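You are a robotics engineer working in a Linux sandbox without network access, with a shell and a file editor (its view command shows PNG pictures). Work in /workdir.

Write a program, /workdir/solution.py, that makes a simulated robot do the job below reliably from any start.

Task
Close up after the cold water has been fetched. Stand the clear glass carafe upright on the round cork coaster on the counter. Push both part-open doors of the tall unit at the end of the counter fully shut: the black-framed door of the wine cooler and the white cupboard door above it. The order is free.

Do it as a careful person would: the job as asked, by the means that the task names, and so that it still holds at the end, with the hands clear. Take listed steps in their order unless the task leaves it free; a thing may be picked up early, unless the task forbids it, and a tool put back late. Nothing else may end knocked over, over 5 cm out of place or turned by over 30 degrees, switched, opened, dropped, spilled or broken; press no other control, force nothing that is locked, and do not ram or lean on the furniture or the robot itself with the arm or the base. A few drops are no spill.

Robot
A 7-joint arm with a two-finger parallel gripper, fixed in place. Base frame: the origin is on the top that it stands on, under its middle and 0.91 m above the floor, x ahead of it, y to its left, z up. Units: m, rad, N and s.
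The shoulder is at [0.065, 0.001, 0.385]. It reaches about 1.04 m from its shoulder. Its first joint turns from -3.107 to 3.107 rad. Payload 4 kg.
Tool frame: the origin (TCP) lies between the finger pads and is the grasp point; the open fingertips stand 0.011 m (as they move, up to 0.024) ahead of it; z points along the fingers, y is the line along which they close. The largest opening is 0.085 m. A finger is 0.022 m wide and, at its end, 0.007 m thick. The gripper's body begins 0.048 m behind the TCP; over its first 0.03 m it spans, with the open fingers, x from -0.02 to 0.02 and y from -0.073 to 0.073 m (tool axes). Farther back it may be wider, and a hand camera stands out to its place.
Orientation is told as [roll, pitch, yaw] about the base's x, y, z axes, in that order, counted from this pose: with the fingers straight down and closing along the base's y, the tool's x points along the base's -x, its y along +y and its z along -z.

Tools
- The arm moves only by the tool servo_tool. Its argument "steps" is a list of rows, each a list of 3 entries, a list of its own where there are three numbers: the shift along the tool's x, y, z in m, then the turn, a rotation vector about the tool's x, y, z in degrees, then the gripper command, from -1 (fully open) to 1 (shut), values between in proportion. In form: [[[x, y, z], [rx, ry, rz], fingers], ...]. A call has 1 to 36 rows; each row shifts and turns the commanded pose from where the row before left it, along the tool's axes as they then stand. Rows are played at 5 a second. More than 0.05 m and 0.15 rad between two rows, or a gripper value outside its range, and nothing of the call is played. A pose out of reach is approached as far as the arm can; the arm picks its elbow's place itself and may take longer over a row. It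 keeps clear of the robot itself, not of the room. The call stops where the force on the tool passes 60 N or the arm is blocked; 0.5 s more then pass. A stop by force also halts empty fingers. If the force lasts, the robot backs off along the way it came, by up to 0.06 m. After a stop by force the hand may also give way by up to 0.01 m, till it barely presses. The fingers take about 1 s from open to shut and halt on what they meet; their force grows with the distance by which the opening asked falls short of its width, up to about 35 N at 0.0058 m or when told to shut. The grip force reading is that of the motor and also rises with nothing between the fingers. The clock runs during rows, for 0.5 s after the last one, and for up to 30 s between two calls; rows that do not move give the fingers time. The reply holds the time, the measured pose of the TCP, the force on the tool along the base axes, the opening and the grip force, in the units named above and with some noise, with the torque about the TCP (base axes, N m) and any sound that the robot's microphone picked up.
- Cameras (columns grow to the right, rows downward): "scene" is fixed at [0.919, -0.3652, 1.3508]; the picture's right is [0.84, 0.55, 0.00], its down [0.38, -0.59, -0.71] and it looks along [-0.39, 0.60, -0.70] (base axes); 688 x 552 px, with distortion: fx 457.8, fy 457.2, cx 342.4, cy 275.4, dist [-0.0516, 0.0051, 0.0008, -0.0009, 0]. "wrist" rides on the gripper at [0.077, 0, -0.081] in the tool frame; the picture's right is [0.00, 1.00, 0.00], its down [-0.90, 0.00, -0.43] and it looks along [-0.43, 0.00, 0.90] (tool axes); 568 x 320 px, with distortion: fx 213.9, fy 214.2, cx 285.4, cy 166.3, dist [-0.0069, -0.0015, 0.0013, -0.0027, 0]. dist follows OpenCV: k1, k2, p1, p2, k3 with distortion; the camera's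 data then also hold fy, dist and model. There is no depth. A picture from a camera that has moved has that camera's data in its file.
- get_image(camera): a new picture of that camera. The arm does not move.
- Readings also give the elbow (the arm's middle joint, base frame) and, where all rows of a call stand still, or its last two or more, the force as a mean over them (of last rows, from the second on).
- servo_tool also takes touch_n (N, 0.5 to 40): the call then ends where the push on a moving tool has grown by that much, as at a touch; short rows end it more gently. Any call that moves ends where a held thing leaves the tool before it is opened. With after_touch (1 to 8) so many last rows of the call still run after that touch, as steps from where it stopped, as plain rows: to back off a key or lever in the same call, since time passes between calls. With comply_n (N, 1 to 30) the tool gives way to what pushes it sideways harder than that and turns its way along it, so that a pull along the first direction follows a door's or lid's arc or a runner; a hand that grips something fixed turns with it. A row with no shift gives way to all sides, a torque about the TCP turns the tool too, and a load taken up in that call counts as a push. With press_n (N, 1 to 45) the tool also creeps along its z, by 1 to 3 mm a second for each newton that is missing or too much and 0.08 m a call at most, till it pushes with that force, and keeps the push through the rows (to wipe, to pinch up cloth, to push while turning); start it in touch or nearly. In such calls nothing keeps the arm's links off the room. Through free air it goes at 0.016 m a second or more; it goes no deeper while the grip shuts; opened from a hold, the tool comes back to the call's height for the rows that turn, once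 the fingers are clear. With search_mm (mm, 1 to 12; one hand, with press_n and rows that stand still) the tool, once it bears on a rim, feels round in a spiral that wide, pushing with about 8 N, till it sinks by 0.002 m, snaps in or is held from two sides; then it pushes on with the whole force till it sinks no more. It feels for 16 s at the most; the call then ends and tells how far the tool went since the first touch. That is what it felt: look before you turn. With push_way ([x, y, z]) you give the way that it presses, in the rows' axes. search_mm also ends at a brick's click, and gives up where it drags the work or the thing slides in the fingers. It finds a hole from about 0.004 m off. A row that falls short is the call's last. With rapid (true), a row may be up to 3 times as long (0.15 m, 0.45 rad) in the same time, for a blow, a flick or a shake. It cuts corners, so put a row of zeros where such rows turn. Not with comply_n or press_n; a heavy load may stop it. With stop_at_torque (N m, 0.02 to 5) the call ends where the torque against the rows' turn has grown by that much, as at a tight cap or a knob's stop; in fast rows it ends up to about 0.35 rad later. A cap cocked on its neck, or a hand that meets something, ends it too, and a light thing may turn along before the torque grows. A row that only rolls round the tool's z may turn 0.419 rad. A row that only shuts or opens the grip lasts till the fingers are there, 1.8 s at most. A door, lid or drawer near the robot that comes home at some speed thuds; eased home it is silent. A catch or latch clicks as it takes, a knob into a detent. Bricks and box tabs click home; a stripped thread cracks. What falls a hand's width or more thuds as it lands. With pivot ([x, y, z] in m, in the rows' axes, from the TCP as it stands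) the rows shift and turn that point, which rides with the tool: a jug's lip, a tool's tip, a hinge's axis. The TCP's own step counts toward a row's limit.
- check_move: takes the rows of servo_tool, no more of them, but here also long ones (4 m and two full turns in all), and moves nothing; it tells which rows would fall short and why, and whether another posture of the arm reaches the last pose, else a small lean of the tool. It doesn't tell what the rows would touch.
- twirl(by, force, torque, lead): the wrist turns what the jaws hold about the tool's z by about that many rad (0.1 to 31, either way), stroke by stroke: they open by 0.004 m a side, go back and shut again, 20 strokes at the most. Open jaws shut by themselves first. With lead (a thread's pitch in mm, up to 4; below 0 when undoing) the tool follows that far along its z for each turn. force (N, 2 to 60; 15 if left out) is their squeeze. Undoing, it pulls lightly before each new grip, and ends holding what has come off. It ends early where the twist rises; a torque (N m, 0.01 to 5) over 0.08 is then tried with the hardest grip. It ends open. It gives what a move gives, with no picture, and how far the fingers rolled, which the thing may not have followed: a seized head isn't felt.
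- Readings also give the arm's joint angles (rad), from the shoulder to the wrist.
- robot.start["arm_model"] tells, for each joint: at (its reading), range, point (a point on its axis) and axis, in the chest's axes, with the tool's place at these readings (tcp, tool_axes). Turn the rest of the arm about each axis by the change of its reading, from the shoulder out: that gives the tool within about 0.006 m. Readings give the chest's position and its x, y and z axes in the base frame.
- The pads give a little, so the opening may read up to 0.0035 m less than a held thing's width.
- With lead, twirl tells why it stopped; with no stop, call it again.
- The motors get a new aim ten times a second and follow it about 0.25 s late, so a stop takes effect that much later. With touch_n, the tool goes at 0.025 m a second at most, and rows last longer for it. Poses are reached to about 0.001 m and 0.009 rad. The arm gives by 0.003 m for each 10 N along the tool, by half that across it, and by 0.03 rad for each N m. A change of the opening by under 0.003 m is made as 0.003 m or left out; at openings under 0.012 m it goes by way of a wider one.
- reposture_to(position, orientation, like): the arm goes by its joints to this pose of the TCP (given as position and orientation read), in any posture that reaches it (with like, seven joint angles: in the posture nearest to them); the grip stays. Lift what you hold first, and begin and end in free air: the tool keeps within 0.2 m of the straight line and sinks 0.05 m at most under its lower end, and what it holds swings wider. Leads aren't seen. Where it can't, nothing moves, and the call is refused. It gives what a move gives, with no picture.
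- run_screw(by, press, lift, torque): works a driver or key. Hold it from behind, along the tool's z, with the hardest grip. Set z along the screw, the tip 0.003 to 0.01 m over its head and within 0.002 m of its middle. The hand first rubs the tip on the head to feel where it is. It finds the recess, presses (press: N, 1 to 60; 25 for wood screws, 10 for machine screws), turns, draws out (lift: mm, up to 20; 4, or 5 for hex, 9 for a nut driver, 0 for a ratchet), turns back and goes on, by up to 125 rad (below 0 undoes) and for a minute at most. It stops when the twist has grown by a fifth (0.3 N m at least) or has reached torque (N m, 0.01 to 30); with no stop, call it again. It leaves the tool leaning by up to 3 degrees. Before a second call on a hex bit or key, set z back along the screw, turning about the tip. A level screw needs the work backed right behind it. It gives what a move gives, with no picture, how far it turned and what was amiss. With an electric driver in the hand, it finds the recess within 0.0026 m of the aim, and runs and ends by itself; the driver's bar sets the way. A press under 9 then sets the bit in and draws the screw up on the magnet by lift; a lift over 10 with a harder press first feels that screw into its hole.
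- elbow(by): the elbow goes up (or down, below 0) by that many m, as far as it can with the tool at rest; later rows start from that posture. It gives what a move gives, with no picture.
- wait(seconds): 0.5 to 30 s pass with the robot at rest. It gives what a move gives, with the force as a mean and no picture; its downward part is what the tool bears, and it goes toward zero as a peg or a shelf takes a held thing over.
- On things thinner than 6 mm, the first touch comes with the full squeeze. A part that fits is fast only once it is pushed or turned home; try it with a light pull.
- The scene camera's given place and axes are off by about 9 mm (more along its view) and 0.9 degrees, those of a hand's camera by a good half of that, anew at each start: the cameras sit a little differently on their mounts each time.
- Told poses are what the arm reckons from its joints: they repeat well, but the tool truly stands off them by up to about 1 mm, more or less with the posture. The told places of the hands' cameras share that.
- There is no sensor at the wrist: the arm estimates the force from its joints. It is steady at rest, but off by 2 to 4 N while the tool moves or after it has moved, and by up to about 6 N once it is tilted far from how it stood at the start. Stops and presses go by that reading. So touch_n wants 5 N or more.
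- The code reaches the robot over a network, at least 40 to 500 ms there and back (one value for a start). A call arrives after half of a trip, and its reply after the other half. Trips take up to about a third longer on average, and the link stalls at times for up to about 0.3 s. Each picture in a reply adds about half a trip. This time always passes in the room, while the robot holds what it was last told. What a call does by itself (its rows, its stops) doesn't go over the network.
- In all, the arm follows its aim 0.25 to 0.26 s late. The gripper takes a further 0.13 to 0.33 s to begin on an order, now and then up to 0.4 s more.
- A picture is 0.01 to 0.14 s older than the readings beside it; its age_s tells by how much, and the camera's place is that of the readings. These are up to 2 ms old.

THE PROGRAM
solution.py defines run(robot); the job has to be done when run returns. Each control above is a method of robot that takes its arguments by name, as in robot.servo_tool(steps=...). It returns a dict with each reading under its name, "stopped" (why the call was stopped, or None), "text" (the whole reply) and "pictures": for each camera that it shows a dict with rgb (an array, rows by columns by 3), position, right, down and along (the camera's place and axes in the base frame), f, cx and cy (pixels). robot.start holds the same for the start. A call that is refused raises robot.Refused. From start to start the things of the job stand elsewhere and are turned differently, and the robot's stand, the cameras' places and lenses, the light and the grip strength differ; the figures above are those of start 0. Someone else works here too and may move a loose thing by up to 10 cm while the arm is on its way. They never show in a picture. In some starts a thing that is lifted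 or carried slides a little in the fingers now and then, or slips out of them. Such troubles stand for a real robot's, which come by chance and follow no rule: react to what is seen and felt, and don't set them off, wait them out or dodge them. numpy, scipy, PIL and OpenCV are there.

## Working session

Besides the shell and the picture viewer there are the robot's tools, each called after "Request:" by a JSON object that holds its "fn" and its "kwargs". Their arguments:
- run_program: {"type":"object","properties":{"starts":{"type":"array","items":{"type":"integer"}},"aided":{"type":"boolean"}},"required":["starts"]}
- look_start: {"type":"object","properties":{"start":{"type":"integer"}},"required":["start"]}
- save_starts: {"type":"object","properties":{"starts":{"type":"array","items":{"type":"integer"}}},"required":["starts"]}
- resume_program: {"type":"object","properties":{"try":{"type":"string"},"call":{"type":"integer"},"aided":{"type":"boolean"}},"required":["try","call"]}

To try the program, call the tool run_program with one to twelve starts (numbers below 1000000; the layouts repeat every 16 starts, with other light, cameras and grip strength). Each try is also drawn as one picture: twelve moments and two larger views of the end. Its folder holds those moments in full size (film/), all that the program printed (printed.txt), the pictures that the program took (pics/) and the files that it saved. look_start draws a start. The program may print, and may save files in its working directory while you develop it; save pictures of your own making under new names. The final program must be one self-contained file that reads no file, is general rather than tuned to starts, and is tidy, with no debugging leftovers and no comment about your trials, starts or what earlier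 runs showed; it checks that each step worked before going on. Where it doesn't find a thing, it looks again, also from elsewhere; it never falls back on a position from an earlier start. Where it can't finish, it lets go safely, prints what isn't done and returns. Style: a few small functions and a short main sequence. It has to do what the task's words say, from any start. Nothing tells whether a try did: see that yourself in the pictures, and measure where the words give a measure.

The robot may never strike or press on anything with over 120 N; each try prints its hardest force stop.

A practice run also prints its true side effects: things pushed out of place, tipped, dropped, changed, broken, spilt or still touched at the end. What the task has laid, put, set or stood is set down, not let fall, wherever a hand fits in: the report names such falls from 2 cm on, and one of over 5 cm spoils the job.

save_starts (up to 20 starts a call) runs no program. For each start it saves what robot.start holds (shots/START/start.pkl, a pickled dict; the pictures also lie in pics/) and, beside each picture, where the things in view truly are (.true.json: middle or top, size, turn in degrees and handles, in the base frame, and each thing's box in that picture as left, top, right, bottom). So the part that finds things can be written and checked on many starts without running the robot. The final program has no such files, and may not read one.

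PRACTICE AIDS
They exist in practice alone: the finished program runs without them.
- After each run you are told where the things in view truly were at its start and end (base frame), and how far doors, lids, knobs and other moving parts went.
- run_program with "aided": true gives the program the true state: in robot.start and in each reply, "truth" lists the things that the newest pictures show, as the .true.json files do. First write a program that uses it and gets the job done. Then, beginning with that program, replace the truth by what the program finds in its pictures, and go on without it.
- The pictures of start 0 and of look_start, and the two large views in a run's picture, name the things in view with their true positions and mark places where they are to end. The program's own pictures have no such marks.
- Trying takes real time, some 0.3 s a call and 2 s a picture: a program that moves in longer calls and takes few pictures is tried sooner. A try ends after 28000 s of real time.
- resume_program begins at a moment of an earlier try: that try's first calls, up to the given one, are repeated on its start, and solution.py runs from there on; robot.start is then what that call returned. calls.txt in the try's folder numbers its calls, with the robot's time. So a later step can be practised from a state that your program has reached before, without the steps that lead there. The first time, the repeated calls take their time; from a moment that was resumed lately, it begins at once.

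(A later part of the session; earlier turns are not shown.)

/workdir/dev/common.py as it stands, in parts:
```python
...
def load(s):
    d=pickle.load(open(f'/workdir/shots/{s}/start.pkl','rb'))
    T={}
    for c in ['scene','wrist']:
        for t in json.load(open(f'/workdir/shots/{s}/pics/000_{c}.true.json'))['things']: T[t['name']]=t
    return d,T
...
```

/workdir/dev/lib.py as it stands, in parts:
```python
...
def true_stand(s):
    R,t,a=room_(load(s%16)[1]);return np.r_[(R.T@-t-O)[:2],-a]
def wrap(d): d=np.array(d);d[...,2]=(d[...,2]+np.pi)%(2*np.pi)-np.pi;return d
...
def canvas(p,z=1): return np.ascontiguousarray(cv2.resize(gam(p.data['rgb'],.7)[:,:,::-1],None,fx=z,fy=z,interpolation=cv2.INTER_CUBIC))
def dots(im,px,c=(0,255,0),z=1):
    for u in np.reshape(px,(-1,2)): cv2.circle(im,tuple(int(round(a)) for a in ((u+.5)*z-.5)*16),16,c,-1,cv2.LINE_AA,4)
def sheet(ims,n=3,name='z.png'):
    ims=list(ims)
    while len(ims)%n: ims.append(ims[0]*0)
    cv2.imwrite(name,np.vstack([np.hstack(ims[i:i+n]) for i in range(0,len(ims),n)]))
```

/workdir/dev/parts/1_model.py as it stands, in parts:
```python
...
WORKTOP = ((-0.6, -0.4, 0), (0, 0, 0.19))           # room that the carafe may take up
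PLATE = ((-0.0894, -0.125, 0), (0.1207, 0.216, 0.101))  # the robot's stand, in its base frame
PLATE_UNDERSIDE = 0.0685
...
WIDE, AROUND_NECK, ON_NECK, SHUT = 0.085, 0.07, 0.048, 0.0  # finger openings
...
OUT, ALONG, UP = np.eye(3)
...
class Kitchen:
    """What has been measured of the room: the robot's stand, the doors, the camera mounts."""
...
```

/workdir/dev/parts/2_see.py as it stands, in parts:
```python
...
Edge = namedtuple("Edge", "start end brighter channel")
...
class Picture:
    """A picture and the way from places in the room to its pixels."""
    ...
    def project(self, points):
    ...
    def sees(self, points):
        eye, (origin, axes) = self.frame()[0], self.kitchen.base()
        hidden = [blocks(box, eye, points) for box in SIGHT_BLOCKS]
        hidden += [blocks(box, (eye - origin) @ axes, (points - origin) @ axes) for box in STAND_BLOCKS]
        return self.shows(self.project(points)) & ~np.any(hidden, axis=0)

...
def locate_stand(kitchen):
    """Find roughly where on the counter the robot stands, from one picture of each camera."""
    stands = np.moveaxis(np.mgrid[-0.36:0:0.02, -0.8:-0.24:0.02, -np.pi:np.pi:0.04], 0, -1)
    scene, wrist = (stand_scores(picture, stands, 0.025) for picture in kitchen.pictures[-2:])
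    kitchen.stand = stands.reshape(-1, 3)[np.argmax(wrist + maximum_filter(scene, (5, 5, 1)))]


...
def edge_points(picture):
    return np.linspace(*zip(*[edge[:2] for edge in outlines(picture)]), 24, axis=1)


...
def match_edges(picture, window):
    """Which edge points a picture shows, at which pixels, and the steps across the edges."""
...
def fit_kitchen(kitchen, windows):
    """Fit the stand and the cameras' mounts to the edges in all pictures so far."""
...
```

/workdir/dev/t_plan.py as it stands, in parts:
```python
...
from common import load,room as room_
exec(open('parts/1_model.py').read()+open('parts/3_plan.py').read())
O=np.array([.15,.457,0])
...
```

```bash
cd /workdir/dev; cat parts/2_see.py; cat parts/4_move.py
```

```text
# ---------------------------------------------------------------- seeing

Edge = namedtuple("Edge", "start end brighter channel")
EDGES = (
    Edge((-0.58, 0, 0), (-0.07, 0, 0), -ALONG, "wood"),                    # foot of the tall unit
    Edge((-0.3566, -0.36, 0), (-0.3566, -0.167, 0), OUT, "wood"),          # front of the crate
    Edge((-0.58, -0.158, 0), (-0.365, -0.158, 0), ALONG, "wood"),          # side of the crate
    Edge((-0.5946, -0.14, 0), (-0.5946, -0.02, 0), OUT, "wood"),           # foot of the wall
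    Edge((0, -0.6, -0.037), (0, -0.02, -0.037), UP, "wood"),               # counter over drawers
    Edge((-0.02, 0, -0.78), (-0.02, 0, -0.06), -ALONG, "light"),           # end of the drawers
    Edge((-0.02, -0.8, -0.81), (-0.02, -0.02, -0.81), UP, "light"),        # bottom of the drawers
    Edge((-0.58, 0.002, 0.72), (-0.05, 0.002, 0.72), UP, "light"),         # cupboard over cooler
)
SIGHT_BLOCKS = (((-1, -3, -0.035), (-0.002, 0, -0.001)), ((-1, 0.003, -1), (-0.053, 0.6, 1.4)),
                ((-1, -0.47, -1), (-0.358, -0.16, 1.16)), ((-1, -3, -0.8), (-0.025, 0, -0.01)))
STAND_BLOCKS = (((-0.089, -0.124, 0.069), (0.12, 0.215, 0.1)), ((-0.07, -0.1, -1), (0.1, 0.1, 0.07)),
                ((0.01, -0.05, 0.1), (0.115, 0.05, 0.44)), ((-0.082, 0.142, 0.1), (-0.026, 0.198, 0.9)))
STEP = ((-1.5, -0.5), (-0.75, -0.5), (0.75, 0.5), (1.5, 0.5))


def blocks(box, eye, points):
    """Whether a box lies between the eye and each point."""
    a, b = ((corner - eye) / (points - eye + 1e-9) for corner in box)
    return np.maximum(np.minimum(a, b).max(-1), 0) < np.minimum(np.maximum(a, b).min(-1), 1)


class Picture:
    """A picture and the way from places in the room to its pixels."""

    def __init__(self, kitchen, camera, data, opening):
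        self.kitchen, self.camera, self.data, self.opening = kitchen, camera, data, opening
        red, green, blue = cv2.split(cv2.GaussianBlur(np.float32(data["rgb"]), (0, 0), 0.8))
        self.channels = {"light": np.sqrt((red + green + blue) / 765), "wood": (red - blue) / 255,
                         "grey": (blue + 2) / (red + 25)}

    def frame(self):
        origin, axes = self.kitchen.base()
        mount = self.kitchen.mounts[self.camera]
        told = axes @ np.transpose([self.data[name] for name in ("right", "down", "along")])
        return (origin + axes @ self.data["position"] + told @ mount[:3],
                told @ Rotation.from_rotvec(mount[3:]).as_matrix())

    def project(self, points):
        eye, axes = self.frame()
        x, y, z = np.moveaxis((points - eye) @ axes, -1, 0)
        x, y = np.clip((x, y) / np.maximum(z, 1e-6), -2, 2)
        data, square = self.data, x * x + y * y
        k1, k2, p1, p2, k3 = data["dist"]
        gain = 1 + square * (k1 + square * (k2 + square * k3)) + 2 * (p1 * y + p2 * x)
        return np.stack([data["cx"] + data["f"] * (x * gain + p2 * square),
                         data["cy"] + data["fy"] * (y * gain + p1 * square)], -1)

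    def shows(self, pixels):
        """Which pixels lie in the picture and are not covered by the fingers."""
        column, row = np.moveaxis(pixels, -1, 0)
        height, width = self.channels["light"].shape
        inside = (column > 4) & (column < width - 5) & (row > 4) & (row < height - 5)
        between = (abs(column - self.data["cx"]) < 880 * self.opening - 12) & (row < 295)
        return inside & ((row < 188) | between | (self.camera != "wrist"))

    def sees(self, points):
        eye, (origin, axes) = self.frame()[0], self.kitchen.base()
        hidden = [blocks(box, eye, points) for box in SIGHT_BLOCKS]
        hidden += [blocks(box, (eye - origin) @ axes, (points - origin) @ axes) for box in STAND_BLOCKS]
        return self.shows(self.project(points)) & ~np.any(hidden, axis=0)

    def sample(self, channel, pixels):
        return map_coordinates(self.channels[channel].T, np.moveaxis(pixels, -1, 0), order=1, mode="nearest")

    def across(self, points, tangents):
        """The pixels of points on a curve, and unit steps across the curve there."""
        pixels = self.project(points)
        return pixels, unit(self.project(points + 1e-4 * tangents) - pixels)[..., ::-1] * (1, -1)


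def stand_scores(picture, stands, width):
    """How well the room's edges fit a picture for each of these guesses of the stand."""
    origin, axes = picture.kitchen.base()
    into_base, scores = turn(stands[..., 2]) @ axes.T, 0
    for edge in EDGES:
        points = np.linspace(edge.start, edge.end, int(norm(np.subtract(edge.end, edge.start)) / 0.06))
        sides = [picture.project((points + side * edge.brighter - (stands * (1, 1, 0))[..., None, :]) @ into_base + origin)
                 for side in (width, -width)]
        step = picture.sample(edge.channel, sides[0]) - picture.sample(edge.channel, sides[1])
        scores += (np.tanh(step / 0.2) * picture.shows(sides[0]) * picture.shows(sides[1])).sum(-1)
    return scores


def locate_stand(kitchen):
    """Find roughly where on the counter the robot stands, from one picture of each camera."""
    stands = np.moveaxis(np.mgrid[-0.36:0:0.02, -0.8:-0.24:0.02, -np.pi:np.pi:0.04], 0, -1)
    scene, wrist = (stand_scores(picture, stands, 0.025) for picture in kitchen.pictures[-2:])
    kitchen.stand = stands.reshape(-1, 3)[np.argmax(wrist + maximum_filter(scene, (5, 5, 1)))]


def outlines(picture):
    """The edges of the furniture and those of the robot's plate, as a picture would show them."""
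    eye, (origin, axes) = picture.frame()[0], picture.kitchen.base()
    found = list(EDGES)
    (x0, y0, _), (x1, y1, top) = PLATE
    for start, end, outward in (((x1, y0), (x1, y1), OUT), ((x0, y1), (x1, y1), ALONG), ((x0, y0), (x1, y0), -ALONG)):
        height = PLATE_UNDERSIDE if ((eye - origin) @ axes - (*start, 0)) @ outward > 0 else top
        found.append(Edge(origin + axes @ (*start, height), origin + axes @ (*end, height), axes @ outward, "wood"))
    return found


def edge_points(picture):
    return np.linspace(*zip(*[edge[:2] for edge in outlines(picture)]), 24, axis=1)


def strongest(picture, channel, pixels, steps, window, pattern):
    """Where along the steps from each pixel a pattern of (offset, weight) fits best, and how well."""
    offsets = np.linspace(-window, window, 41)
    lines = pixels[:, None] + offsets[:, None] * steps[:, None]
    fit = sum(weight * picture.sample(channel, lines + offset * steps[:, None]) for offset, weight in pattern)
    best = fit.argmax(1)
    return lines[np.arange(len(best)), best], fit.max(1) * (abs(offsets[best]) < window)


def match_edges(picture, window):
    """Which edge points a picture shows, at which pixels, and the steps across the edges."""
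    matches = []
    for edge, points in zip(outlines(picture), edge_points(picture)):
        pixels, steps = picture.across(points, points[-1] - points[0])
        beside = points + 0.008 * edge.brighter
        steps *= np.sign(np.sum(steps * (picture.project(beside) - pixels), -1, keepdims=True))
        found, contrast = strongest(picture, edge.channel, pixels, steps, window, STEP)
        matches.append((picture.sees(points) & (contrast > 0.03), found, steps))
    return [np.array(part) for part in zip(*matches)]


def fit_kitchen(kitchen, windows):
    """Fit the stand and the cameras' mounts to the edges in all pictures so far."""
    spread = np.r_[0.02, 0.02, 0.03, [0.005] * 3, [0.01] * 3, [0.01] * 3, [0.016] * 3]
    expected = np.r_[kitchen.stand, np.zeros(12)]

    def misfit(values):
        kitchen.stand, kitchen.mounts["wrist"], kitchen.mounts["scene"] = np.split(values, (3, 9))
        return np.concatenate([np.sum((picture.project(edge_points(picture)) - found) * steps, -1)[used]
                               for picture, (used, found, steps) in zip(kitchen.pictures, matches)])

    def cost(values):
        return np.r_[soften(misfit(values), window / 6), (values - expected) / spread]

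    for window in windows:
        matches = [match_edges(picture, window) for picture in kitchen.pictures]
        values = np.r_[kitchen.stand, kitchen.mounts["wrist"], kitchen.mounts["scene"]]
        left = misfit(least_squares(cost, values, x_scale=spread, max_nfev=15).x)
    return np.count_nonzero(abs(left) < 1)


def soften(errors, scale):
    """Errors whose squares grow only slowly beyond a scale, so that outliers count little."""
    return np.sign(errors) * scale * np.sqrt(np.log1p((errors / scale) ** 2))


# ---------------------------------------------------------------- moving

def rows_through(place, tool, places, axes, opening, stride):
    """Servo rows from one pose through further poses, with a pause at each sharp corner."""
    rows, last = [], np.zeros(6)
    fingers = 1 - 2 * opening / WIDE
    for next_place, next_tool in zip(places, axes):
        spin = Rotation.from_matrix(tool.T @ next_tool).as_rotvec()
        heading = unit(np.r_[next_place - place, 0.3 * tool @ spin])
        if rows and heading @ last < 0.7:
            rows.append([[0, 0, 0], [0, 0, 0], fingers])
        parts = int(max(norm(next_place - place), norm(spin) / 3) / stride) + 1
        for share in np.arange(parts) / parts:
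            shift = (next_place - place) @ tool @ Rotation.from_rotvec(share * spin).as_matrix()
            rows.append([(shift / parts).tolist(), np.degrees(spin / parts).tolist(), fingers])
        place, tool, last = next_place, next_tool, heading
    return rows


class Worker:
    """The robot with its latest readings and what it knows of the kitchen."""

    def __init__(self, robot):
        self.robot, self.reading, self.opening = robot, robot.start, WIDE
        self.kitchen = Kitchen()
        self.arm = Arm(robot.start, self.kitchen)

    def posture(self):
        return np.array(self.reading["joint angles"])

    def pose(self):
        origin, axes = self.kitchen.base()
        tool = Rotation.from_euler("xyz", self.reading["orientation"]).as_matrix() @ FINGERS_DOWN
        return origin + axes @ self.reading["position"], axes @ tool

    def follow(self, places, axes, stride=0.045, **options):
        """Take the tool through poses; tells whether it got there without being stopped."""
        rows = rows_through(*self.pose(), places, axes, self.opening, stride)
        for i in range(0, len(rows), 36):
            self.reading = self.robot.servo_tool(steps=rows[i:i + 36], **options)
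            if self.reading["stopped"]:
                return False
        return True

    def shift(self, by, stride=0.015, **options):
        place, tool = self.pose()
        return self.follow([place + by], [tool], stride, **options)

    def set_fingers(self, opening):
        self.opening = opening
        self.reading = self.robot.servo_tool(steps=[[[0, 0, 0], [0, 0, 0], 1 - 2 * opening / WIDE]] * 4)

    def go(self, goals):
        """Go through free air to one of these postures, planning anew if the arm strays."""
        for _ in range(8):
            is_free = free_air(self.arm, self.posture(), goals, self.opening)
            route = plan_route(self.arm, self.posture(), goals, is_free)
            while route is not None:
                if not self.follow(*self.arm.pose(route[:10])):
                    raise Trouble("the arm was stopped on its way")
                if len(route) <= 10:
                    return
                route = retrace(self.arm, self.posture(), route[10:], is_free, 0.35)
        raise Trouble("the arm does not keep to its route")
```

```bash
cd /workdir/dev; cat parts/3_plan.py; cat lib.py; cat tail_aided1.py
```

```text
# ---------------------------------------------------------------- planning

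def grow(arm, tree, aims, is_free, steps):
    """Extend a tree of paths towards aims, moving the joints as the robot's servo would."""
    ends = np.array([path[-1] for path in tree])
    parents = cKDTree(ends).query(aims)[1]
    paths = [list(tree[i]) for i in parents]
    live, postures = np.arange(len(aims)), ends[parents]
    for _ in range(steps):
        jacobian = arm.pose_and_jacobian(postures)[2]
        step = arm.least_motion(jacobian, apply(jacobian, aims[live] - postures))
        size = norm(step, axis=-1)
        postures = postures + step / np.maximum(1, size / 0.06)[:, None]
        going = (size > 0.005) & is_free(postures)
        live, postures = live[going], postures[going]
        if not len(live):
            break
        for i, posture in zip(live, postures):
            paths[i].append(posture)
    tree += [path[:end] for path, i in zip(paths, parents) for end in range(len(path), len(tree[i]), -10)]
    return paths


def free_air(arm, posture, goals, opening):
    """A test for postures on a route: well clear of everything, less so near cramped ends."""
    ends = np.vstack([posture, goals])
    near_ends, room_at_ends = cKDTree(ends), arm.clearance(ends, opening, (WORKTOP,), strain=np.inf)
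    strain_at_ends = arm.strain(ends)

    def is_free(postures, slack=0.0):
        away, end = near_ends.query(postures)
        beyond = np.maximum(away - 0.6, 0)
        wanted = np.minimum(room_at_ends[end] - 0.002 + 0.025 * beyond, 0.04)
        strain = np.maximum(strain_at_ends[end] + 0.1 - beyond, 1) + slack
        room = arm.clearance(postures, opening, (WORKTOP,), strain=strain)
        return room > wanted - (0.2 + slack) * abs(wanted)

    return is_free


def retrace(arm, posture, route, is_free, slack):
    """The postures that a route's tool path leads to from this posture, if they will do."""
    (traced,), (possible,) = arm.trace(posture[None], *arm.pose(route[None]))
    if possible and norm(traced[-1] - route[-1]) < 2 * slack ** 2 and is_free(traced, slack).all():
        return traced
    return None


def plan_route(arm, posture, goals, is_free):
    """Postures that lead to one of the goals, found by growing trees from both ends."""
    ours, theirs = [[posture]], [[goal] for goal in goals]
    for round_ in range(60):
        if round_:
            for tree in (ours, theirs):
                aims = [tree[i][-1] for i in rng.integers(len(tree), size=60)] + rng.normal(0, 0.7, (60, 7))
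                aims[:20] = rng.uniform(arm.low, arm.high, (20, 7))
                grow(arm, tree, aims, is_free, 20)
            aims = np.array([ours[i][-1] for i in rng.integers(len(ours), size=40)])
            grow(arm, theirs, aims, is_free, 60)
        tails = [theirs[i] for i in rng.permutation(len(theirs))[:150]]
        heads = grow(arm, ours, np.array([tail[-1] for tail in tails]), is_free, 130)
        joined = [head + tail[::-1] for head, tail in zip(heads, tails) if norm(head[-1] - tail[-1]) < 0.2]
        for route in sorted(joined, key=len)[:12]:
            route = retrace(arm, posture, np.array(route), is_free, 0.2)
            if route is not None:
                return route
    raise Trouble("no clear way for the arm")


def roomiest(postures, room, enough, least):
    """Those postures that have enough room, or else nearly the most."""
    if not len(room) or room.max() < least:
        raise Trouble("no room for the arm")
    return postures[room >= min(enough, 0.75 * room.max())]


def viewing_postures(arm, eye, target, count=1500):
    """Postures that put the wrist camera near eye, with target above the fingers in the picture."""
    eyes = eye + rng.uniform(-0.02, 0.02, (count, 3))
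    along = unit(target - eyes)
    right = unit(np.cross(along, rng.normal(size=(count, 3))))
    axes = np.stack([right, np.cross(along, right), along], -1) @ turn(-0.2, OUT) @ CAMERA_AXES.T
    postures, _ = arm.postures_for(eyes - axes @ CAMERA_PLACE, axes)
    return roomiest(postures, arm.clearance(postures, WIDE, (WORKTOP,)), 0.04, 0.02)


def fingertip_reach(axes, direction):
    """From the TCP to the corner of the shut fingertips that leads in a direction."""
    lead = np.tanh(5 * apply(axes.swapaxes(-1, -2), direction))
    return apply(axes, lead * (0.01, 0.007, 0) + (0, 0, 0.024))


def push_paths(door, angles, heights, first, swing):
    """Tool paths that keep the fingertips by a door's free edge while the hand swings round."""
    axes = turn(np.outer(swing, np.linspace(0, 1, len(angles)))) @ first[:, None]
    spots = door.hinge + turn(angles) @ (0, door.leaf[0][1] + 0.022, 0) + heights[:, None, None] * UP
    return spots - fingertip_reach(axes, turn(angles) @ -OUT), axes


def push_room(arm, door, angles, postures, places, axes):
    swinging = {door: angles[:, None]}
    return arm.room_along(postures, places, axes, SHUT, boxes=(WORKTOP,), angles=swinging, tips=False).min(1)


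def swing_to_face(first):
    """Random turns about the vertical that leave the fingers pointing at the shut door."""
    heading = np.arctan2(first[:, 1, 2], first[:, 0, 2]) % (2 * np.pi)
    return rng.uniform(2.5, 3.1, len(first)) - heading


def pushing_postures(arm, door, angles, count=4000):
    """Postures from which the fingertips can follow a door through those angles."""
    heading = np.pi / 2 + angles[0] + rng.uniform(-0.5, 1.2, count)
    first = turn(heading) @ turn(rng.uniform(0.6, 1.8, count), ALONG) @ turn(rng.uniform(-np.pi, np.pi, count))
    places, axes = push_paths(door, angles, rng.uniform(*door.push_heights, count), first, swing_to_face(first))
    postures, chosen = arm.postures_for(places[:, 0], first)
    room = push_room(arm, door, angles, postures, places[chosen], axes[chosen])
    return roomiest(postures, room, 0.015, 0.002)


def plan_push(arm, posture, door, angles, count=30):
    """The best tool path for pushing a door from the present posture."""
    place, tool = arm.pose(posture)
    first = np.tile(tool, (count, 1, 1))
    height = (place + fingertip_reach(tool, turn(angles[0]) @ -OUT))[2]
    places, axes = push_paths(door, angles, np.full(count, height), first, swing_to_face(first))
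    room = push_room(arm, door, angles, np.tile(posture, (count, 1)), places, axes)
    if room.max() <= 0:
        raise Trouble("no room to push")
    best = np.argmax(np.minimum(room, 0.01) - 0.005 * axes[:, -1, 0, 2])
    return places[best], axes[best]


def stroking_postures(arm, spots, foot, count=3000):
    """Postures from which the fingertips can go down through these spots, clear of the carafe."""
    heading, roll = rng.uniform(-np.pi, np.pi, (2, count))
    axes = turn(heading) @ turn(rng.uniform(0, 0.6, count), ALONG) @ turn(roll) @ FINGERS_DOWN
    places = spots - fingertip_reach(axes, -UP)[:, None]
    postures, chosen = arm.postures_for(places[:, 0], axes)
    carafe = (foot - CARAFE_RADIUS, foot + (CARAFE_RADIUS, CARAFE_RADIUS, RIM_HEIGHT))
    room = arm.room_along(postures, places[chosen], axes[chosen, None], SHUT, boxes=(carafe,), tips=False)
    return roomiest(postures, room.min(1), 0.015, 0.004)


def grip_place(rim, axes):
    """Where the TCP goes so that the pads lie on the neck, above the carafe's shoulder."""
    return rim - (0.012 + 0.006 * axes[..., 2, 2, None]) * UP


def hover_offset(axes):
    """From the grip to a place where the hand is above the carafe and sees its rim."""
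    lean = np.maximum(axes[..., 2, 0, None], 0)
    return (0.075 + 0.035 * lean) * UP + 0.1 * np.maximum(lean - 0.25, 0) * OUT


def hovering_postures(arm, rim, count=3000):
    """Postures above the carafe, the grips below them, and the room on the way between."""
    axes = turn(rng.uniform(-np.pi, np.pi, 20000)) @ turn(rng.uniform(-0.45, 1.57, 20000), ALONG) @ FINGERS_DOWN
    hand = np.vstack([hand_balls(AROUND_NECK), (0, 0, -0.31, 0.05)])
    balls = grip_place(rim, axes)[:, None] + hand[:, :3] @ axes.swapaxes(1, 2)
    axes = roomiest(axes, (arm.kitchen.distance(balls) - hand[:, 3]).min(1), 0.015, 0.002)
    axes = axes[rng.integers(len(axes), size=count)]
    grips = grip_place(rim, axes)
    places = np.linspace(grips + hover_offset(axes), grips, 5, axis=1)
    postures, chosen = arm.postures_for(places[:, 0], axes)
    traced, possible = arm.trace(postures, places[chosen], np.repeat(axes[chosen, None], 5, 1))
    room = np.where(possible, arm.clearance(traced, AROUND_NECK).min(1), -1.0)
    best = np.argsort(-room)[:min(150, np.count_nonzero(room > 0.002))]
    return traced[best, 0], traced[best, -1], room[best]


def carry_paths(arm, grips, foot, goals):
    """Random tool paths that take the upright carafe from its foot to above the goals.

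    Returns places, axes and the room on the way, setting down and leaving included.
    """
    count = len(grips)
    place, tool = arm.pose(grips)
    lifted = np.tile(foot * (1, 1, 0) + CARRY_HEIGHT * UP, (count, 1))
    above = goals * (1, 1, 0) + CARRY_HEIGHT * UP
    drawn = lifted + rng.uniform(0, 0.7, (count, 1)) * np.maximum(above - lifted, 0.03) * OUT
    midway = (drawn + above) / 2 + rng.normal(0, 0.03, (count, 3)) * (1, 1, 0)
    swing = rng.normal(0, 0.9, count)
    left = goals + hover_offset(tool)
    corners = [np.c_[spot, share * swing] for spot, share in
               ((lifted, 0), (drawn, 0), (midway, 0.5), (above, 1), (goals, 1), (left, 1))]
    legs = [np.linspace(a, b, n + 1, axis=1)[:, 1:] for a, b, n in zip(corners, corners[1:], (8, 8, 8, 1, 3))]
    path = np.concatenate([corners[0][:, None]] + legs, 1)
    places, axes = path[..., :3] + (place - foot)[:, None], turn(path[..., 3]) @ tool[:, None]
    traced, possible = arm.trace(grips, places, axes)
    glass = arm.kitchen.distance(path[:, :-3, :3] + 0.07 * UP) - CARAFE_RADIUS
    cramped = np.minimum(glass[:, :1], 0.015) + 0 * glass
    cramped[:, 10:] = np.minimum(glass[:, -1:], 0.015)
    possible &= (glass > cramped - 0.001).all(1)
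    room = np.where(possible[:, None], arm.clearance(traced, AROUND_NECK), -1.0)
    return places[:, :-4], axes[:, :-4], room


def free_spots(coaster, count):
    """Random places on the open part of the counter, beside the coaster."""
    spots = rng.uniform((-0.28, -0.16, 0), (-0.08, -0.08, 0), (2000, 3))
    away = norm(spots - coaster, axis=1)
    return rng.choice(spots[away >= min(0.11, away.max())], count)


def goal_choices(coaster, count):
    """Where to take the carafe: onto the coaster, or else to where it can be gripped anew."""
    return np.tile(coaster, (count, 1)), free_spots(coaster, count)


def gripping_postures(arm, foot, rim, coaster, count=1200):
    """Postures above the carafe from which it can be gripped and carried."""
    hovers, grips, room = hovering_postures(arm, rim)
    if not len(room):
        raise Trouble("no room to grip the carafe")
    tries = np.arange(count) % len(room)
    for goals in goal_choices(coaster, count):
        carried = np.full(len(room), -1.0)
        np.maximum.at(carried, tries, carry_paths(arm, grips[tries], foot, goals)[2].min(1))
        carried = np.minimum(room, carried)
        if carried.max() > min(0.008, 0.7 * room.max()):
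            break
    return roomiest(hovers, carried, 0.02, 0.002)


def plan_carry(arm, grip, foot, coaster, count=400):
    """The best tool path for the carafe from a grip, and the place where it will stand."""
    needed = min(0.005, 0.6 * arm.clearance(grip, AROUND_NECK, strain=np.inf))
    for goals in goal_choices(coaster, count):
        places, axes, room = carry_paths(arm, np.tile(grip, (count, 1)), foot, goals)
        effort = norm(np.diff(places, axis=1), axis=2).sum(1) + 0.1 * norm(axes[:, -1] - axes[:, 0], axis=(1, 2))
        room = np.minimum(room, 0.025)
        best = np.argmax(3 * room.min(1) + room.mean(1) - 0.01 * effort)
        if room[best].min() > needed:
            return places[best], axes[best], goals[best]
    raise Trouble("no clear way for the carafe")
import sys,time,pickle,glob
from common import load,room as room_,gam
exec(''.join(open(f).read() for f in sorted(glob.glob('/workdir/dev/parts/*.py'))))
np.set_printoptions(precision=3,suppress=True,linewidth=200)
O=np.array([.15,.457,0])
def true_stand(s):
    R,t,a=room_(load(s%16)[1]);return np.r_[(R.T@-t-O)[:2],-a]
def wrap(d): d=np.array(d);d[...,2]=(d[...,2]+np.pi)%(2*np.pi)-np.pi;return d
def run_pics(run,k):
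    """Pictures of a logged run, with .tag, .foot, .co (truth in room frame), .reading"""
    s=int(run.split('start')[1]);st,log=pickle.load(open(run+'/log.pkl','rb'));tr=true_stand(s);T=dict(load(s%16)[1]);out=[];r=st
    for i,(tag,n,kw,o) in enumerate([('start','',{},st)]+log):
        if 'position' in o: r=o
        T.update({t['name']:t for t in o.get('truth',[])})
        for c,d in o.get('pictures',{}).items():
            p=Picture(k,c,d,r['finger_gap']);p.tag=tag;p.reading=r;p.i=i;p.s=s;p.T=dict(T)
            f=lambda n:turn(tr[2])@T[n]['centre']+tr*(1,1,0)
            p.foot=f('soda carafe')-.093*UP;p.co=f('cork coaster')*(1,1,0)+.007*UP;p.tilt=T['soda carafe']['tilt']
            p.angles=[T[n]['now'] for n in('wine cooler door','high cupboard door')];out.append(p)
    return out
def canvas(p,z=1): return np.ascontiguousarray(cv2.resize(gam(p.data['rgb'],.7)[:,:,::-1],None,fx=z,fy=z,interpolation=cv2.INTER_CUBIC))
def dots(im,px,c=(0,255,0),z=1):
    for u in np.reshape(px,(-1,2)): cv2.circle(im,tuple(int(round(a)) for a in ((u+.5)*z-.5)*16),16,c,-1,cv2.LINE_AA,4)
def sheet(ims,n=3,name='z.png'):
    ims=list(ims)
    while len(ims)%n: ims.append(ims[0]*0)
    cv2.imwrite(name,np.vstack([np.hstack(ims[i:i+n]) for i in range(0,len(ims),n)]))

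import pickle
class Spy:
    def __init__(s,r): s.r=r;s.start=r.start;s.Refused=r.Refused;s.log=[];s.tag=''
    def __getattr__(s,n):
        def f(**k):
            o=getattr(s.r,n)(**k);s.log.append((s.tag,n,k,o));return o
        return f
def room_(T):
    h=T['high cupboard door']; p=np.array(h['pivot']); hd=np.array(h['handles'][0])
    a=np.arctan2(*(hd-p)[1::-1])-np.radians(h['now']-25)-np.arctan2(0.575-1.058,0.391-0.13)
    a=np.radians(round(np.degrees(a)/5)*5)
    R=turn(a); return R,p-R@np.array([0.13,1.058,0.72]),a
def run(robot):
    robot=Spy(robot)
    try: run2(robot)
    except Trouble as e: print('TROUBLE',robot.tag,e,robot.log[-1][3]['text'])
    finally: pickle.dump((robot.start,robot.log),open('log.pkl','wb'))
def run2(robot):
    w=Worker(robot);k=w.kitchen;arm=w.arm;O=np.array([.15,.457,0])
    T={t['name']:t for t in robot.start['truth']};R,t,a=room_(T);k.stand=np.r_[(R.T@-t-O)[:2],-a];k.angles={DOORS[0]:np.radians(35),DOORS[1]:np.radians(25)}
    f=lambda n:(R.T@(T[n]['centre']-t)-O)*(1,1,0)
    def pic(c='wrist'):
        r=robot.get_image(camera=c);T.update({t['name']:t for t in r['truth']})
    def say(n): print(n,w.pose()[0].round(4),(k.base()[1]@w.reading['contact_force']).round(1),w.reading['finger_gap'],(w.reading['stopped'] or '')[:40],w.reading['clock'])
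    for i,(e,g) in enumerate([((.08,-.12,.5),(-.22,-.11,0)),((.13,-.08,.3),(-.35,-.08,.05)),((-.12,-.11,.43),(-.28,-.1,0))]):
        robot.tag='view%d'%i; w.go(viewing_postures(arm,np.array(e),np.array(g))); pic()
    pic('scene')
    w.set_fingers(SHUT)
    for door in DOORS:
        robot.tag=door.name
        A=np.linspace(k.angles[door]+.1,.03,20)
        w.go(pushing_postures(arm,door,A)); pic()
        P,X=plan_push(arm,w.posture(),door,A)
        for i in range(0,20,5):
            w.follow(P[i:i+5],X[i:i+5],.012)
        pic()
        w.shift(-.035*OUT,.002,touch_n=12);p,x=w.pose();print('tip',(p+fingertip_reach(x,-OUT)-door.hinge).round(4)[0],end=' ');pic()
        w.follow(P[:-6:-1],X[:-6:-1],.02);pic();k.angles[door]=0
    pic('scene')
    for it in range(4):
        robot.tag='view';w.set_fingers(AROUND_NECK)
        w.go(viewing_postures(arm,np.array((-.12,-.11,.43)),np.array((-.28,-.1,0)))); pic()
        foot,co=f('soda carafe'),f('cork coaster')+.007*UP
        robot.tag='hover';w.go(gripping_postures(arm,foot,foot+RIM_HEIGHT*UP,co));pic()
        foot,co=f('soda carafe'),f('cork coaster')+.007*UP
        p,X=w.pose();g=grip_place(foot+RIM_HEIGHT*UP,X);print('pitch %.0f'%np.degrees(np.arcsin(X[2,0])),end=' ')
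        robot.tag='down';w.follow([g+hover_offset(X),g+.55*hover_offset(X)],[X,X],.01,touch_n=10);pic();w.follow([g],[X],.01,touch_n=10);pic()
        robot.tag='grip';w.set_fingers(ON_NECK);print('grip',w.reading['finger_gap'],w.reading['grasp_force'],w.reading['contact_force'][2]);pic()
        P,Xs,goal=plan_carry(arm,w.posture(),foot,co)
        robot.tag='carry'
        d=np.r_[0,1+np.cumsum(norm(np.diff(P,axis=0),axis=1))//.03];o=[]
        for v in np.unique(d):
            ok=w.follow(P[d==v],Xs[d==v],.008);pic();o.append('%d/%.0f'%(round(1000*T['soda carafe']['centre'][2])-93,w.reading['contact_force'][2]))
            if not ok or T['soda carafe']['centre'][2]<.101: print(w.reading['stopped']);goal=goal*0;break
        print(*o)
        robot.tag='set';w.shift(-.02*UP,.002,touch_n=8);pic()
        robot.tag='open';w.set_fingers(AROUND_NECK);pic()
        robot.tag='left';w.shift(hover_offset(w.pose()[1]));pic()
        if goal[2]>0: break
    robot.tag='end';w.go(viewing_postures(arm,np.array((-.12,-.11,.43)),np.array((-.28,-.1,0)))); pic()
```

```bash
cd /workdir/dev; cat t_coarse.py; cat t_model.py; cat common.py; cat show.py; cat show2.py
python3 - <<'E'
import re
p='parts/2_see.py';s=open(p).read()
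s=s.replace('Edge((0, -0.6, -0.037), (0, -0.02, -0.037), UP, "wood"),               #','Edge((-0.0017, -0.6, -0.0405), (-0.0017, -0.02, -0.0405), UP, "wood"),  #')
s=s.replace('Edge((-0.02, 0, -0.78), (-0.02, 0, -0.06), -ALONG, "light"),           #','Edge((-0.0173, -0.009, -0.78), (-0.0173, -0.009, -0.06), -ALONG, "light"),  #')
s=s.replace('Edge((-0.02, -0.8, -0.81), (-0.02, -0.02, -0.81), UP, "light"),        #','Edge((-0.019, -0.8, -0.8145), (-0.019, -0.02, -0.8145), UP, "light"),  #')
open(p,'w').write(s)
p='parts/1_model.py';s=open(p).read()
s=s.replace('PLATE = ((-0.0894, -0.125, 0)','PLATE = ((-0.0894, -0.13, 0)')
open(p,'w').write(s)
E
export OMP_NUM_THREADS=1 OPENBLAS_NUM_THREADS=1
(python3 t_coarse.py 0 48 > o1 &  python3 t_coarse.py 48 96 > o2; wait); paste o1 o2
```

```text
from lib import *
out={}
for s in range(*map(int,sys.argv[1:])):
    d,T=load(s);k=Kitchen();t=time.time();k.pictures=[Picture(k,c,d['pictures'][c],WIDE) for c in('scene','wrist')];tr=true_stand(s)
    def err():
        p=np.array([0,-.1,0]);o,A=k.base();return ((o+A@turn(-tr[2])@(p-tr*(1,1,0))-p)[:2]*1000).round(),np.degrees(wrap(k.stand-tr)[2]).round(1)
    locate_stand(k);e0=err();n=fit_kitchen(k,(20,12,6,3));out[s]=(k.stand,k.mounts)
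    print(s,*e0,*err(),n,'%.0fs'%(time.time()-t),flush=True)
pickle.dump(out,open('coarse%s.pkl'%sys.argv[1],'wb'))
from lib import *
import lib
runs=sorted(glob.glob('../runs/009_*')+glob.glob('../runs/010_*'));K=[]
for r in runs:
    k=Kitchen();P=run_pics(r,k);k.stand=true_stand(P[0].s);k.pictures=[p for p in P if p.tag in('start','view0','view1','view2','hover','view','end') and p.camera=='wrist'];k.s=P[0].s
    fit_kitchen(k,(12,6,3));print(k.s,wrap(k.stand-true_stand(k.s))*1000,k.mounts['wrist']*1000);k.stand=true_stand(k.s);K.append(k)
ne=len(EDGES)+3;off=np.zeros((ne,3))
def pts(p,off):
    o=off.copy();o[-3:]=o[-3:]@p.kitchen.base()[1].T;return ep(p)+o[:,None]
ep=lib.edge_points
for W in(6,4,2):
    lib.edge_points=lambda p:pts(p,off)
    M=[[(p,ep(p),*match_edges(p,W)) for p in k.pictures] for k in K]
    def res(x,rep=None):
        of=x[:ne*3].reshape(-1,3);o=[]
        for i,(k,m) in enumerate(zip(K,M)):
            k.mounts['wrist']=x[ne*3+6*i:][:6];oo=of.copy();oo[-3:]=oo[-3:]@k.base()[1].T
            for p,E,u,f,st in m:
                e=((p.project(E+oo[:,None])-f)*st).sum(-1);o.append(e[u])
                if rep is not None:
                    for j in range(ne): rep[j]+=list(e[j][u[j]])
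        w=np.full((ne,3),50.);w[:4,2]=1e5
        return np.r_[soften(np.concatenate(o),W/6),(of*w).ravel()]
    x=least_squares(res,np.r_[off.ravel(),np.concatenate([k.mounts['wrist'] for k in K])],x_scale=.01,max_nfev=8).x;off=x[:ne*3].reshape(-1,3)
rep=[[] for _ in range(ne)];res(x,rep)
for j in range(ne): print(j,(off[j]*1000).round(1),len(rep[j]),np.percentile(np.abs(rep[j]),[50,80]) if rep[j] else '')
for k in K: print(k.s,(k.mounts['wrist']*1000).round(1))
ims=[]
for m in(M[1],M[2]):
  for p,E,u,f,st in m[:3]: im=canvas(p);dots(im,p.project(pts(p,off))[u]);dots(im,f[u],(0,0,255));ims.append(im)
sheet(ims)
import pickle,json,numpy as np,cv2
def load(s):
    d=pickle.load(open(f'/workdir/shots/{s}/start.pkl','rb'))
    T={}
    for c in ['scene','wrist']:
        for t in json.load(open(f'/workdir/shots/{s}/pics/000_{c}.true.json'))['things']: T[t['name']]=t
    return d,T
def Rz(a):
    c,s=np.cos(a),np.sin(a); return np.array([[c,-s,0],[s,c,0],[0,0,1.]])
def room(T):
    """room->base: R,t ; room frame = base frame of layout 5"""
    h=T['high cupboard door']; p=np.array(h['pivot']); hd=np.array(h['handles'][0])
    a=np.arctan2(*(hd-p)[1::-1])-np.radians(h['now']-25)-np.arctan2(0.575-1.058,0.391-0.13)
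    a=np.radians(round(np.degrees(a)/5)*5)
    R=Rz(a); t=p-R@np.array([0.13,1.058,0.72])
    return R,t,a
def project(p,P):
    P=np.asarray(P,float)-p['position']
    z=P@p['along']; x=P@p['right']/z; y=P@p['down']/z
    k1,k2,p1,p2,k3=p['dist']; r=x*x+y*y
    g=1+k1*r+k2*r*r+k3*r**3
    return np.stack([p['cx']+p['f']*(x*g+2*p1*x*y+p2*(r+2*x*x)),p['cy']+p['fy']*(y*g+p1*(r+2*y*y)+2*p2*x*y)],-1),z
def ray(p,uv):
    K=np.array([[p['f'],0,p['cx']],[0,p['fy'],p['cy']],[0,0,1]])
    n=cv2.undistortPoints(np.array(uv,float).reshape(-1,1,2),K,np.array(p['dist'],float)).reshape(-1,2)
    return n[:,:1]*p['right']+n[:,1:]*p['down']+p['along']
def gam(im,g=0.55): return (255*(im/255.)**g).astype(np.uint8)
import pickle,sys,numpy as np,cv2
from common import gam
st,log=pickle.load(open(f'../runs/{sys.argv[1]}/log.pkl','rb'))
tags=sys.argv[2].split(',') if len(sys.argv)>2 else None
ims=[]
for i,(tag,n,k,o) in enumerate(log):
    if tags and tag not in tags: continue
    if 'position' in o: print(i+1,tag,o['clock'],o['position'],o['contact_force'],o['ft_torque'],o['finger_gap'],o['grasp_force'],o['stopped'],[l for l in o['text'].split('\n') if 'sound' in l or 'heard' in l])
    if 'wrist' in o.get('pictures',{}):
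        im=np.ascontiguousarray(gam(o['pictures']['wrist']['rgb'],.7)[:,:,::-1]);cv2.putText(im,f'{i+1} {tag}',(5,20),0,.6,(0,255,0),2);ims.append(im)
while len(ims)%3: ims.append(ims[0]*0)
cv2.imwrite('z.png',np.vstack([np.hstack(ims[i:i+3]) for i in range(0,len(ims),3)]))
import pickle,sys,numpy as np,cv2
from common import gam
tags=sys.argv[1].split(',');rows=[]
for r in sys.argv[2:]:
    st,log=pickle.load(open(f'../runs/{r}/log.pkl','rb'));ims=[]
    for t in tags:
        p=[o['pictures']['wrist'] for tag,n,k,o in log if tag==t and 'wrist' in o.get('pictures',{})]
        im=np.ascontiguousarray(gam(p[0]['rgb'],.7)[:,:,::-1]) if p else np.zeros((320,568,3),'u1');cv2.putText(im,f'{r} {t}',(5,20),0,.6,(0,255,0),2);ims.append(im)
    rows.append(np.hstack(ims))
cv2.imwrite('z.png',np.vstack(rows))
0 [ -7. -24.] -0.4 [ 2. -3.] -0.0 228 4s	48 [ -7. -24.] -0.4 [ 2. -1.] -0.2 165 4s
1 [ 2. 20.] 1.3 [-7. 13.] -0.8 185 4s	49 [16. -6.] -1.0 [ 2. -1.] -0.2 194 4s
2 [ -7. -24.] -0.4 [ 5. -4.] -0.1 205 4s	50 [-2.  2.] 1.9 [ 2. -3.] 0.1 179 4s
3 [-7. -4.] -0.4 [ 5. -2.] -0.1 195 4s	51 [-2.  2.] 1.9 [ 3. -2.] 0.2 182 4s
4 [16. -6.] -1.0 [-7. 10.] -0.2 163 3s	52 [-4. -6.] -1.0 [-10.  12.] -0.5 174 4s
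5 [23. -0.] 1.1 [ 5. -1.] -0.1 180 4s	53 [-2. 14.] -1.2 [ 4. -3.] -0.2 188 4s
6 [2. 0.] 1.3 [-10.  10.] -0.5 198 4s	54 [2. 0.] 1.3 [-6. 15.] -0.8 191 3s
7 [-0. 12.] 1.9 [ 3. -2.] 0.1 191 4s	55 [-0. -8.] 1.9 [2. 2.] 0.3 130 3s
8 [-2.  2.] 1.9 [5. 0.] 0.0 172 4s	56 [-7. -4.] -0.4 [ 4. -1.] -0.3 211 3s
9 [-2.  2.] 1.9 [ 3. -4.] 0.4 152 4s	57 [ 13. -24.] -0.4 [ 2. -1.] -0.2 168 4s
10 [16. -6.] -1.0 [-9. 13.] -0.5 205 4s	58 [16. -6.] -1.0 [-9. 11.] -0.2 196 4s
11 [-17.  20.] 1.1 [ 6. -4.] -0.5 186 4s	59 [-17.  40.] 1.1 [ 3. -2.] 0.3 185 4s
12 [ 17. -36.] -1.2 [ 5. -4.] -0.2 186 4s	60 [ 4. 30.] 1.1 [ 4. -4.] -0.3 226 4s
13 [-2.  2.] 1.9 [2. 1.] 0.1 164 4s	61 [ 13. -24.] -0.4 [ 4. -4.] 0.0 171 4s
14 [-4. -6.] -1.0 [-6.  9.] -0.6 189 4s	62 [ 10. -12.] -3.3 [ 2. -2.] -0.6 180 4s
15 [-2. 22.] 1.9 [ 3. -4.] -0.1 194 4s	63 [-7. -4.] -0.4 [ 4. -1.] -0.2 182 4s
16 [-2.  2.] 1.9 [2. 0.] 0.3 199 4s	64 [-2. 22.] 1.9 [ 4. -3.] -0.2 187 4s
17 [ 2. 20.] 1.3 [-11.  11.] -0.3 182 4s	65 [-24. -26.] -1.0 [-11.  14.] -0.0 177 4s
18 [13. 16.] -0.4 [2. 1.] 0.0 157 4s	66 [-2.  2.] 1.9 [ 3. -3.] -0.0 206 4s
19 [-7. -4.] -0.4 [ 3. -3.] 0.0 196 3s	67 [-7. -4.] -0.4 [2. 5.] 0.1 188 4s
20 [-32.   5.] 3.6 [-8.  8.] -0.5 207 3s	68 [-4. -6.] -1.0 [-5.  7.] -1.0 199 4s
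21 [ 3. 20.] 1.1 [ 3. -3.] 0.1 185 3s	69 [ 18. -66.] -1.2 [ 78. -14.] -0.5 113 4s
22 [4. 0.] -5.6 [-4.  5.] -2.2 125 4s	70 [ 10. -12.] -3.3 [ 0. -1.] -0.3 177 5s
23 [-0. 12.] 1.9 [ 3. -4.] 0.1 214 4s	71 [  4. -20.] -2.7 [ 7. -4.] -0.5 181 4s
24 [-2.  2.] 1.9 [3. 4.] 0.0 179 3s	72 [-7. -4.] -0.4 [1. 0.] 0.1 175 4s
25 [13. 16.] -0.4 [1. 1.] -0.1 192 3s	73 [-7. -4.] -0.4 [3. 1.] -0.2 136 4s
26 [-18.  20.] 1.3 [-4. 14.] -0.5 186 3s	74 [16. -6.] -1.0 [-6. 16.] -0.3 173 4s
27 [ 3. 20.] 1.1 [ 5. -4.] 0.1 184 3s	75 [-2. -6.] -1.2 [ 3. -4.] -0.2 205 4s
28 [-16.  30.] 1.1 [ 6. -3.] -0.3 177 3s	76 [ 4. 30.] 1.1 [ 3. -4.] 0.2 187 4s
29 [-7. -4.] -0.4 [ 4. -2.] -0.3 217 4s	77 [-2.  2.] 1.9 [3. 1.] 0.0 155 5s
30 [-44. -26.] -1.0 [1. 0.] 0.0 180 5s	78 [ 10. -12.] -3.3 [-10.  13.] -0.4 180 5s
31 [-2.  2.] 1.9 [1. 3.] 0.3 170 4s	79 [13. 16.] -0.4 [ 6. -2.] -0.2 182 5s
32 [-7. -4.] -0.4 [ 6. -2.] -0.4 195 4s	80 [-2.  2.] 1.9 [1. 2.] 0.3 157 5s
33 [16. 14.] -1.0 [-9. 10.] -0.9 190 5s	81 [16. -6.] -1.0 [-5.  6.] -0.9 183 5s
34 [-2.  2.] 1.9 [ 3. -3.] 0.0 218 4s	82 [-7. 16.] -0.4 [6. 0.] -0.0 186 4s
35 [ 13. -24.] -0.4 [ 1. -2.] -0.0 153 4s	83 [-7. -4.] -0.4 [ 2. -3.] -0.0 229 5s
36 [16. -6.] -1.0 [-13.  12.] 0.3 174 5s	84 [-18.   0.] 1.3 [-8. 12.] -0.2 157 6s
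37 [ -2. -26.] -1.2 [ 3. -4.] -0.0 200 5s	85 [ 3. -0.] 1.1 [ 4. -3.] -0.1 198 5s
38 [22. 20.] 1.3 [-9. 17.] -0.5 198 5s	86 [2. 0.] 1.3 [-9. 11.] -0.9 226 6s
39 [ -8. -14.] -0.4 [ 3. -2.] 0.1 168 6s	87 [-0. 12.] 1.9 [3. 1.] 0.0 156 5s
40 [-2.  2.] 1.9 [ 4. -3.] 0.0 177 5s	88 [-7. -4.] -0.4 [4. 4.] -0.1 186 5s
41 [-2.  2.] 1.9 [ 8. -0.] -0.4 178 4s	89 [-7. -4.] -0.4 [ 5. -4.] 0.1 174 4s
42 [16. -6.] -1.0 [ 3. -3.] -0.5 193 4s	90 [16. 14.] -1.0 [-8. 15.] -0.2 170 5s
43 [ -2. -26.] -1.2 [ 4. -3.] -0.0 175 5s	91 [ -2. -26.] -1.2 [ 5. -4.] -0.2 191 4s
44 [ 4. 10.] 1.1 [ 3. -2.] 0.0 193 5s	92 [-16.  30.] 1.1 [ 3. -3.] 0.2 218 4s
45 [ 13. -24.] -0.4 [ 4. -4.] -0.1 207 4s	93 [-7. 16.] -0.4 [ 3. -2.] -0.1 165 4s
46 [16. -6.] -1.0 [-8. 12.] -0.2 144 4s	94 [2. 0.] 1.3 [-9. 14.] -0.3 156 4s
47 [-7. 16.] -0.4 [ 2. -0.] 0.1 191 4s	95 [-7. -4.] -0.4 [ 2. -1.] -0.1 173 4s
```

```bash
cd /workdir/dev; rm -f z.png; cat > t_ov.py <<'E'
from lib import *
ims=[]
for s in map(int,sys.argv[1:]):
    d,T=load(s);k=Kitchen();k.pictures=[Picture(k,c,d['pictures'][c],WIDE) for c in('scene','wrist')]
    locate_stand(k);n=fit_kitchen(k,(20,12,6,3));print(s,wrap(k.stand-true_stand(s)),n,k.mounts)
    row=[]
    for p in k.pictures:
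        u,f,st=match_edges(p,3);im=canvas(p);E=edge_points(p);dots(im,p.project(E)[p.sees(E)]);dots(im,f[u],(0,0,255));row.append(cv2.resize(im,None,fx=552/im.shape[0],fy=552/im.shape[0]))
    ims.append(np.hstack(row))
sheet(ims,1)
E
OMP_NUM_THREADS=1 python3 t_ov.py 69 1 22
```

```text
69 [ 0.075 -0.013 -0.009] 113 {'wrist': array([-0.002, -0.008, -0.005,  0.048, -0.002, -0.014]), 'scene': array([-0.028, -0.001,  0.048,  0.005,  0.009, -0.016])}
1 [-0.012  0.015 -0.014] 185 {'wrist': array([-0.   , -0.008, -0.004,  0.014,  0.003,  0.003]), 'scene': array([ 0.001,  0.01 , -0.013, -0.   , -0.011, -0.019])}
22 [-0.018  0.011 -0.039] 125 {'wrist': array([-0.001, -0.002, -0.005, -0.004,  0.004, -0.   ]), 'scene': array([ 0.003, -0.016, -0.011, -0.003, -0.011, -0.004])}
```

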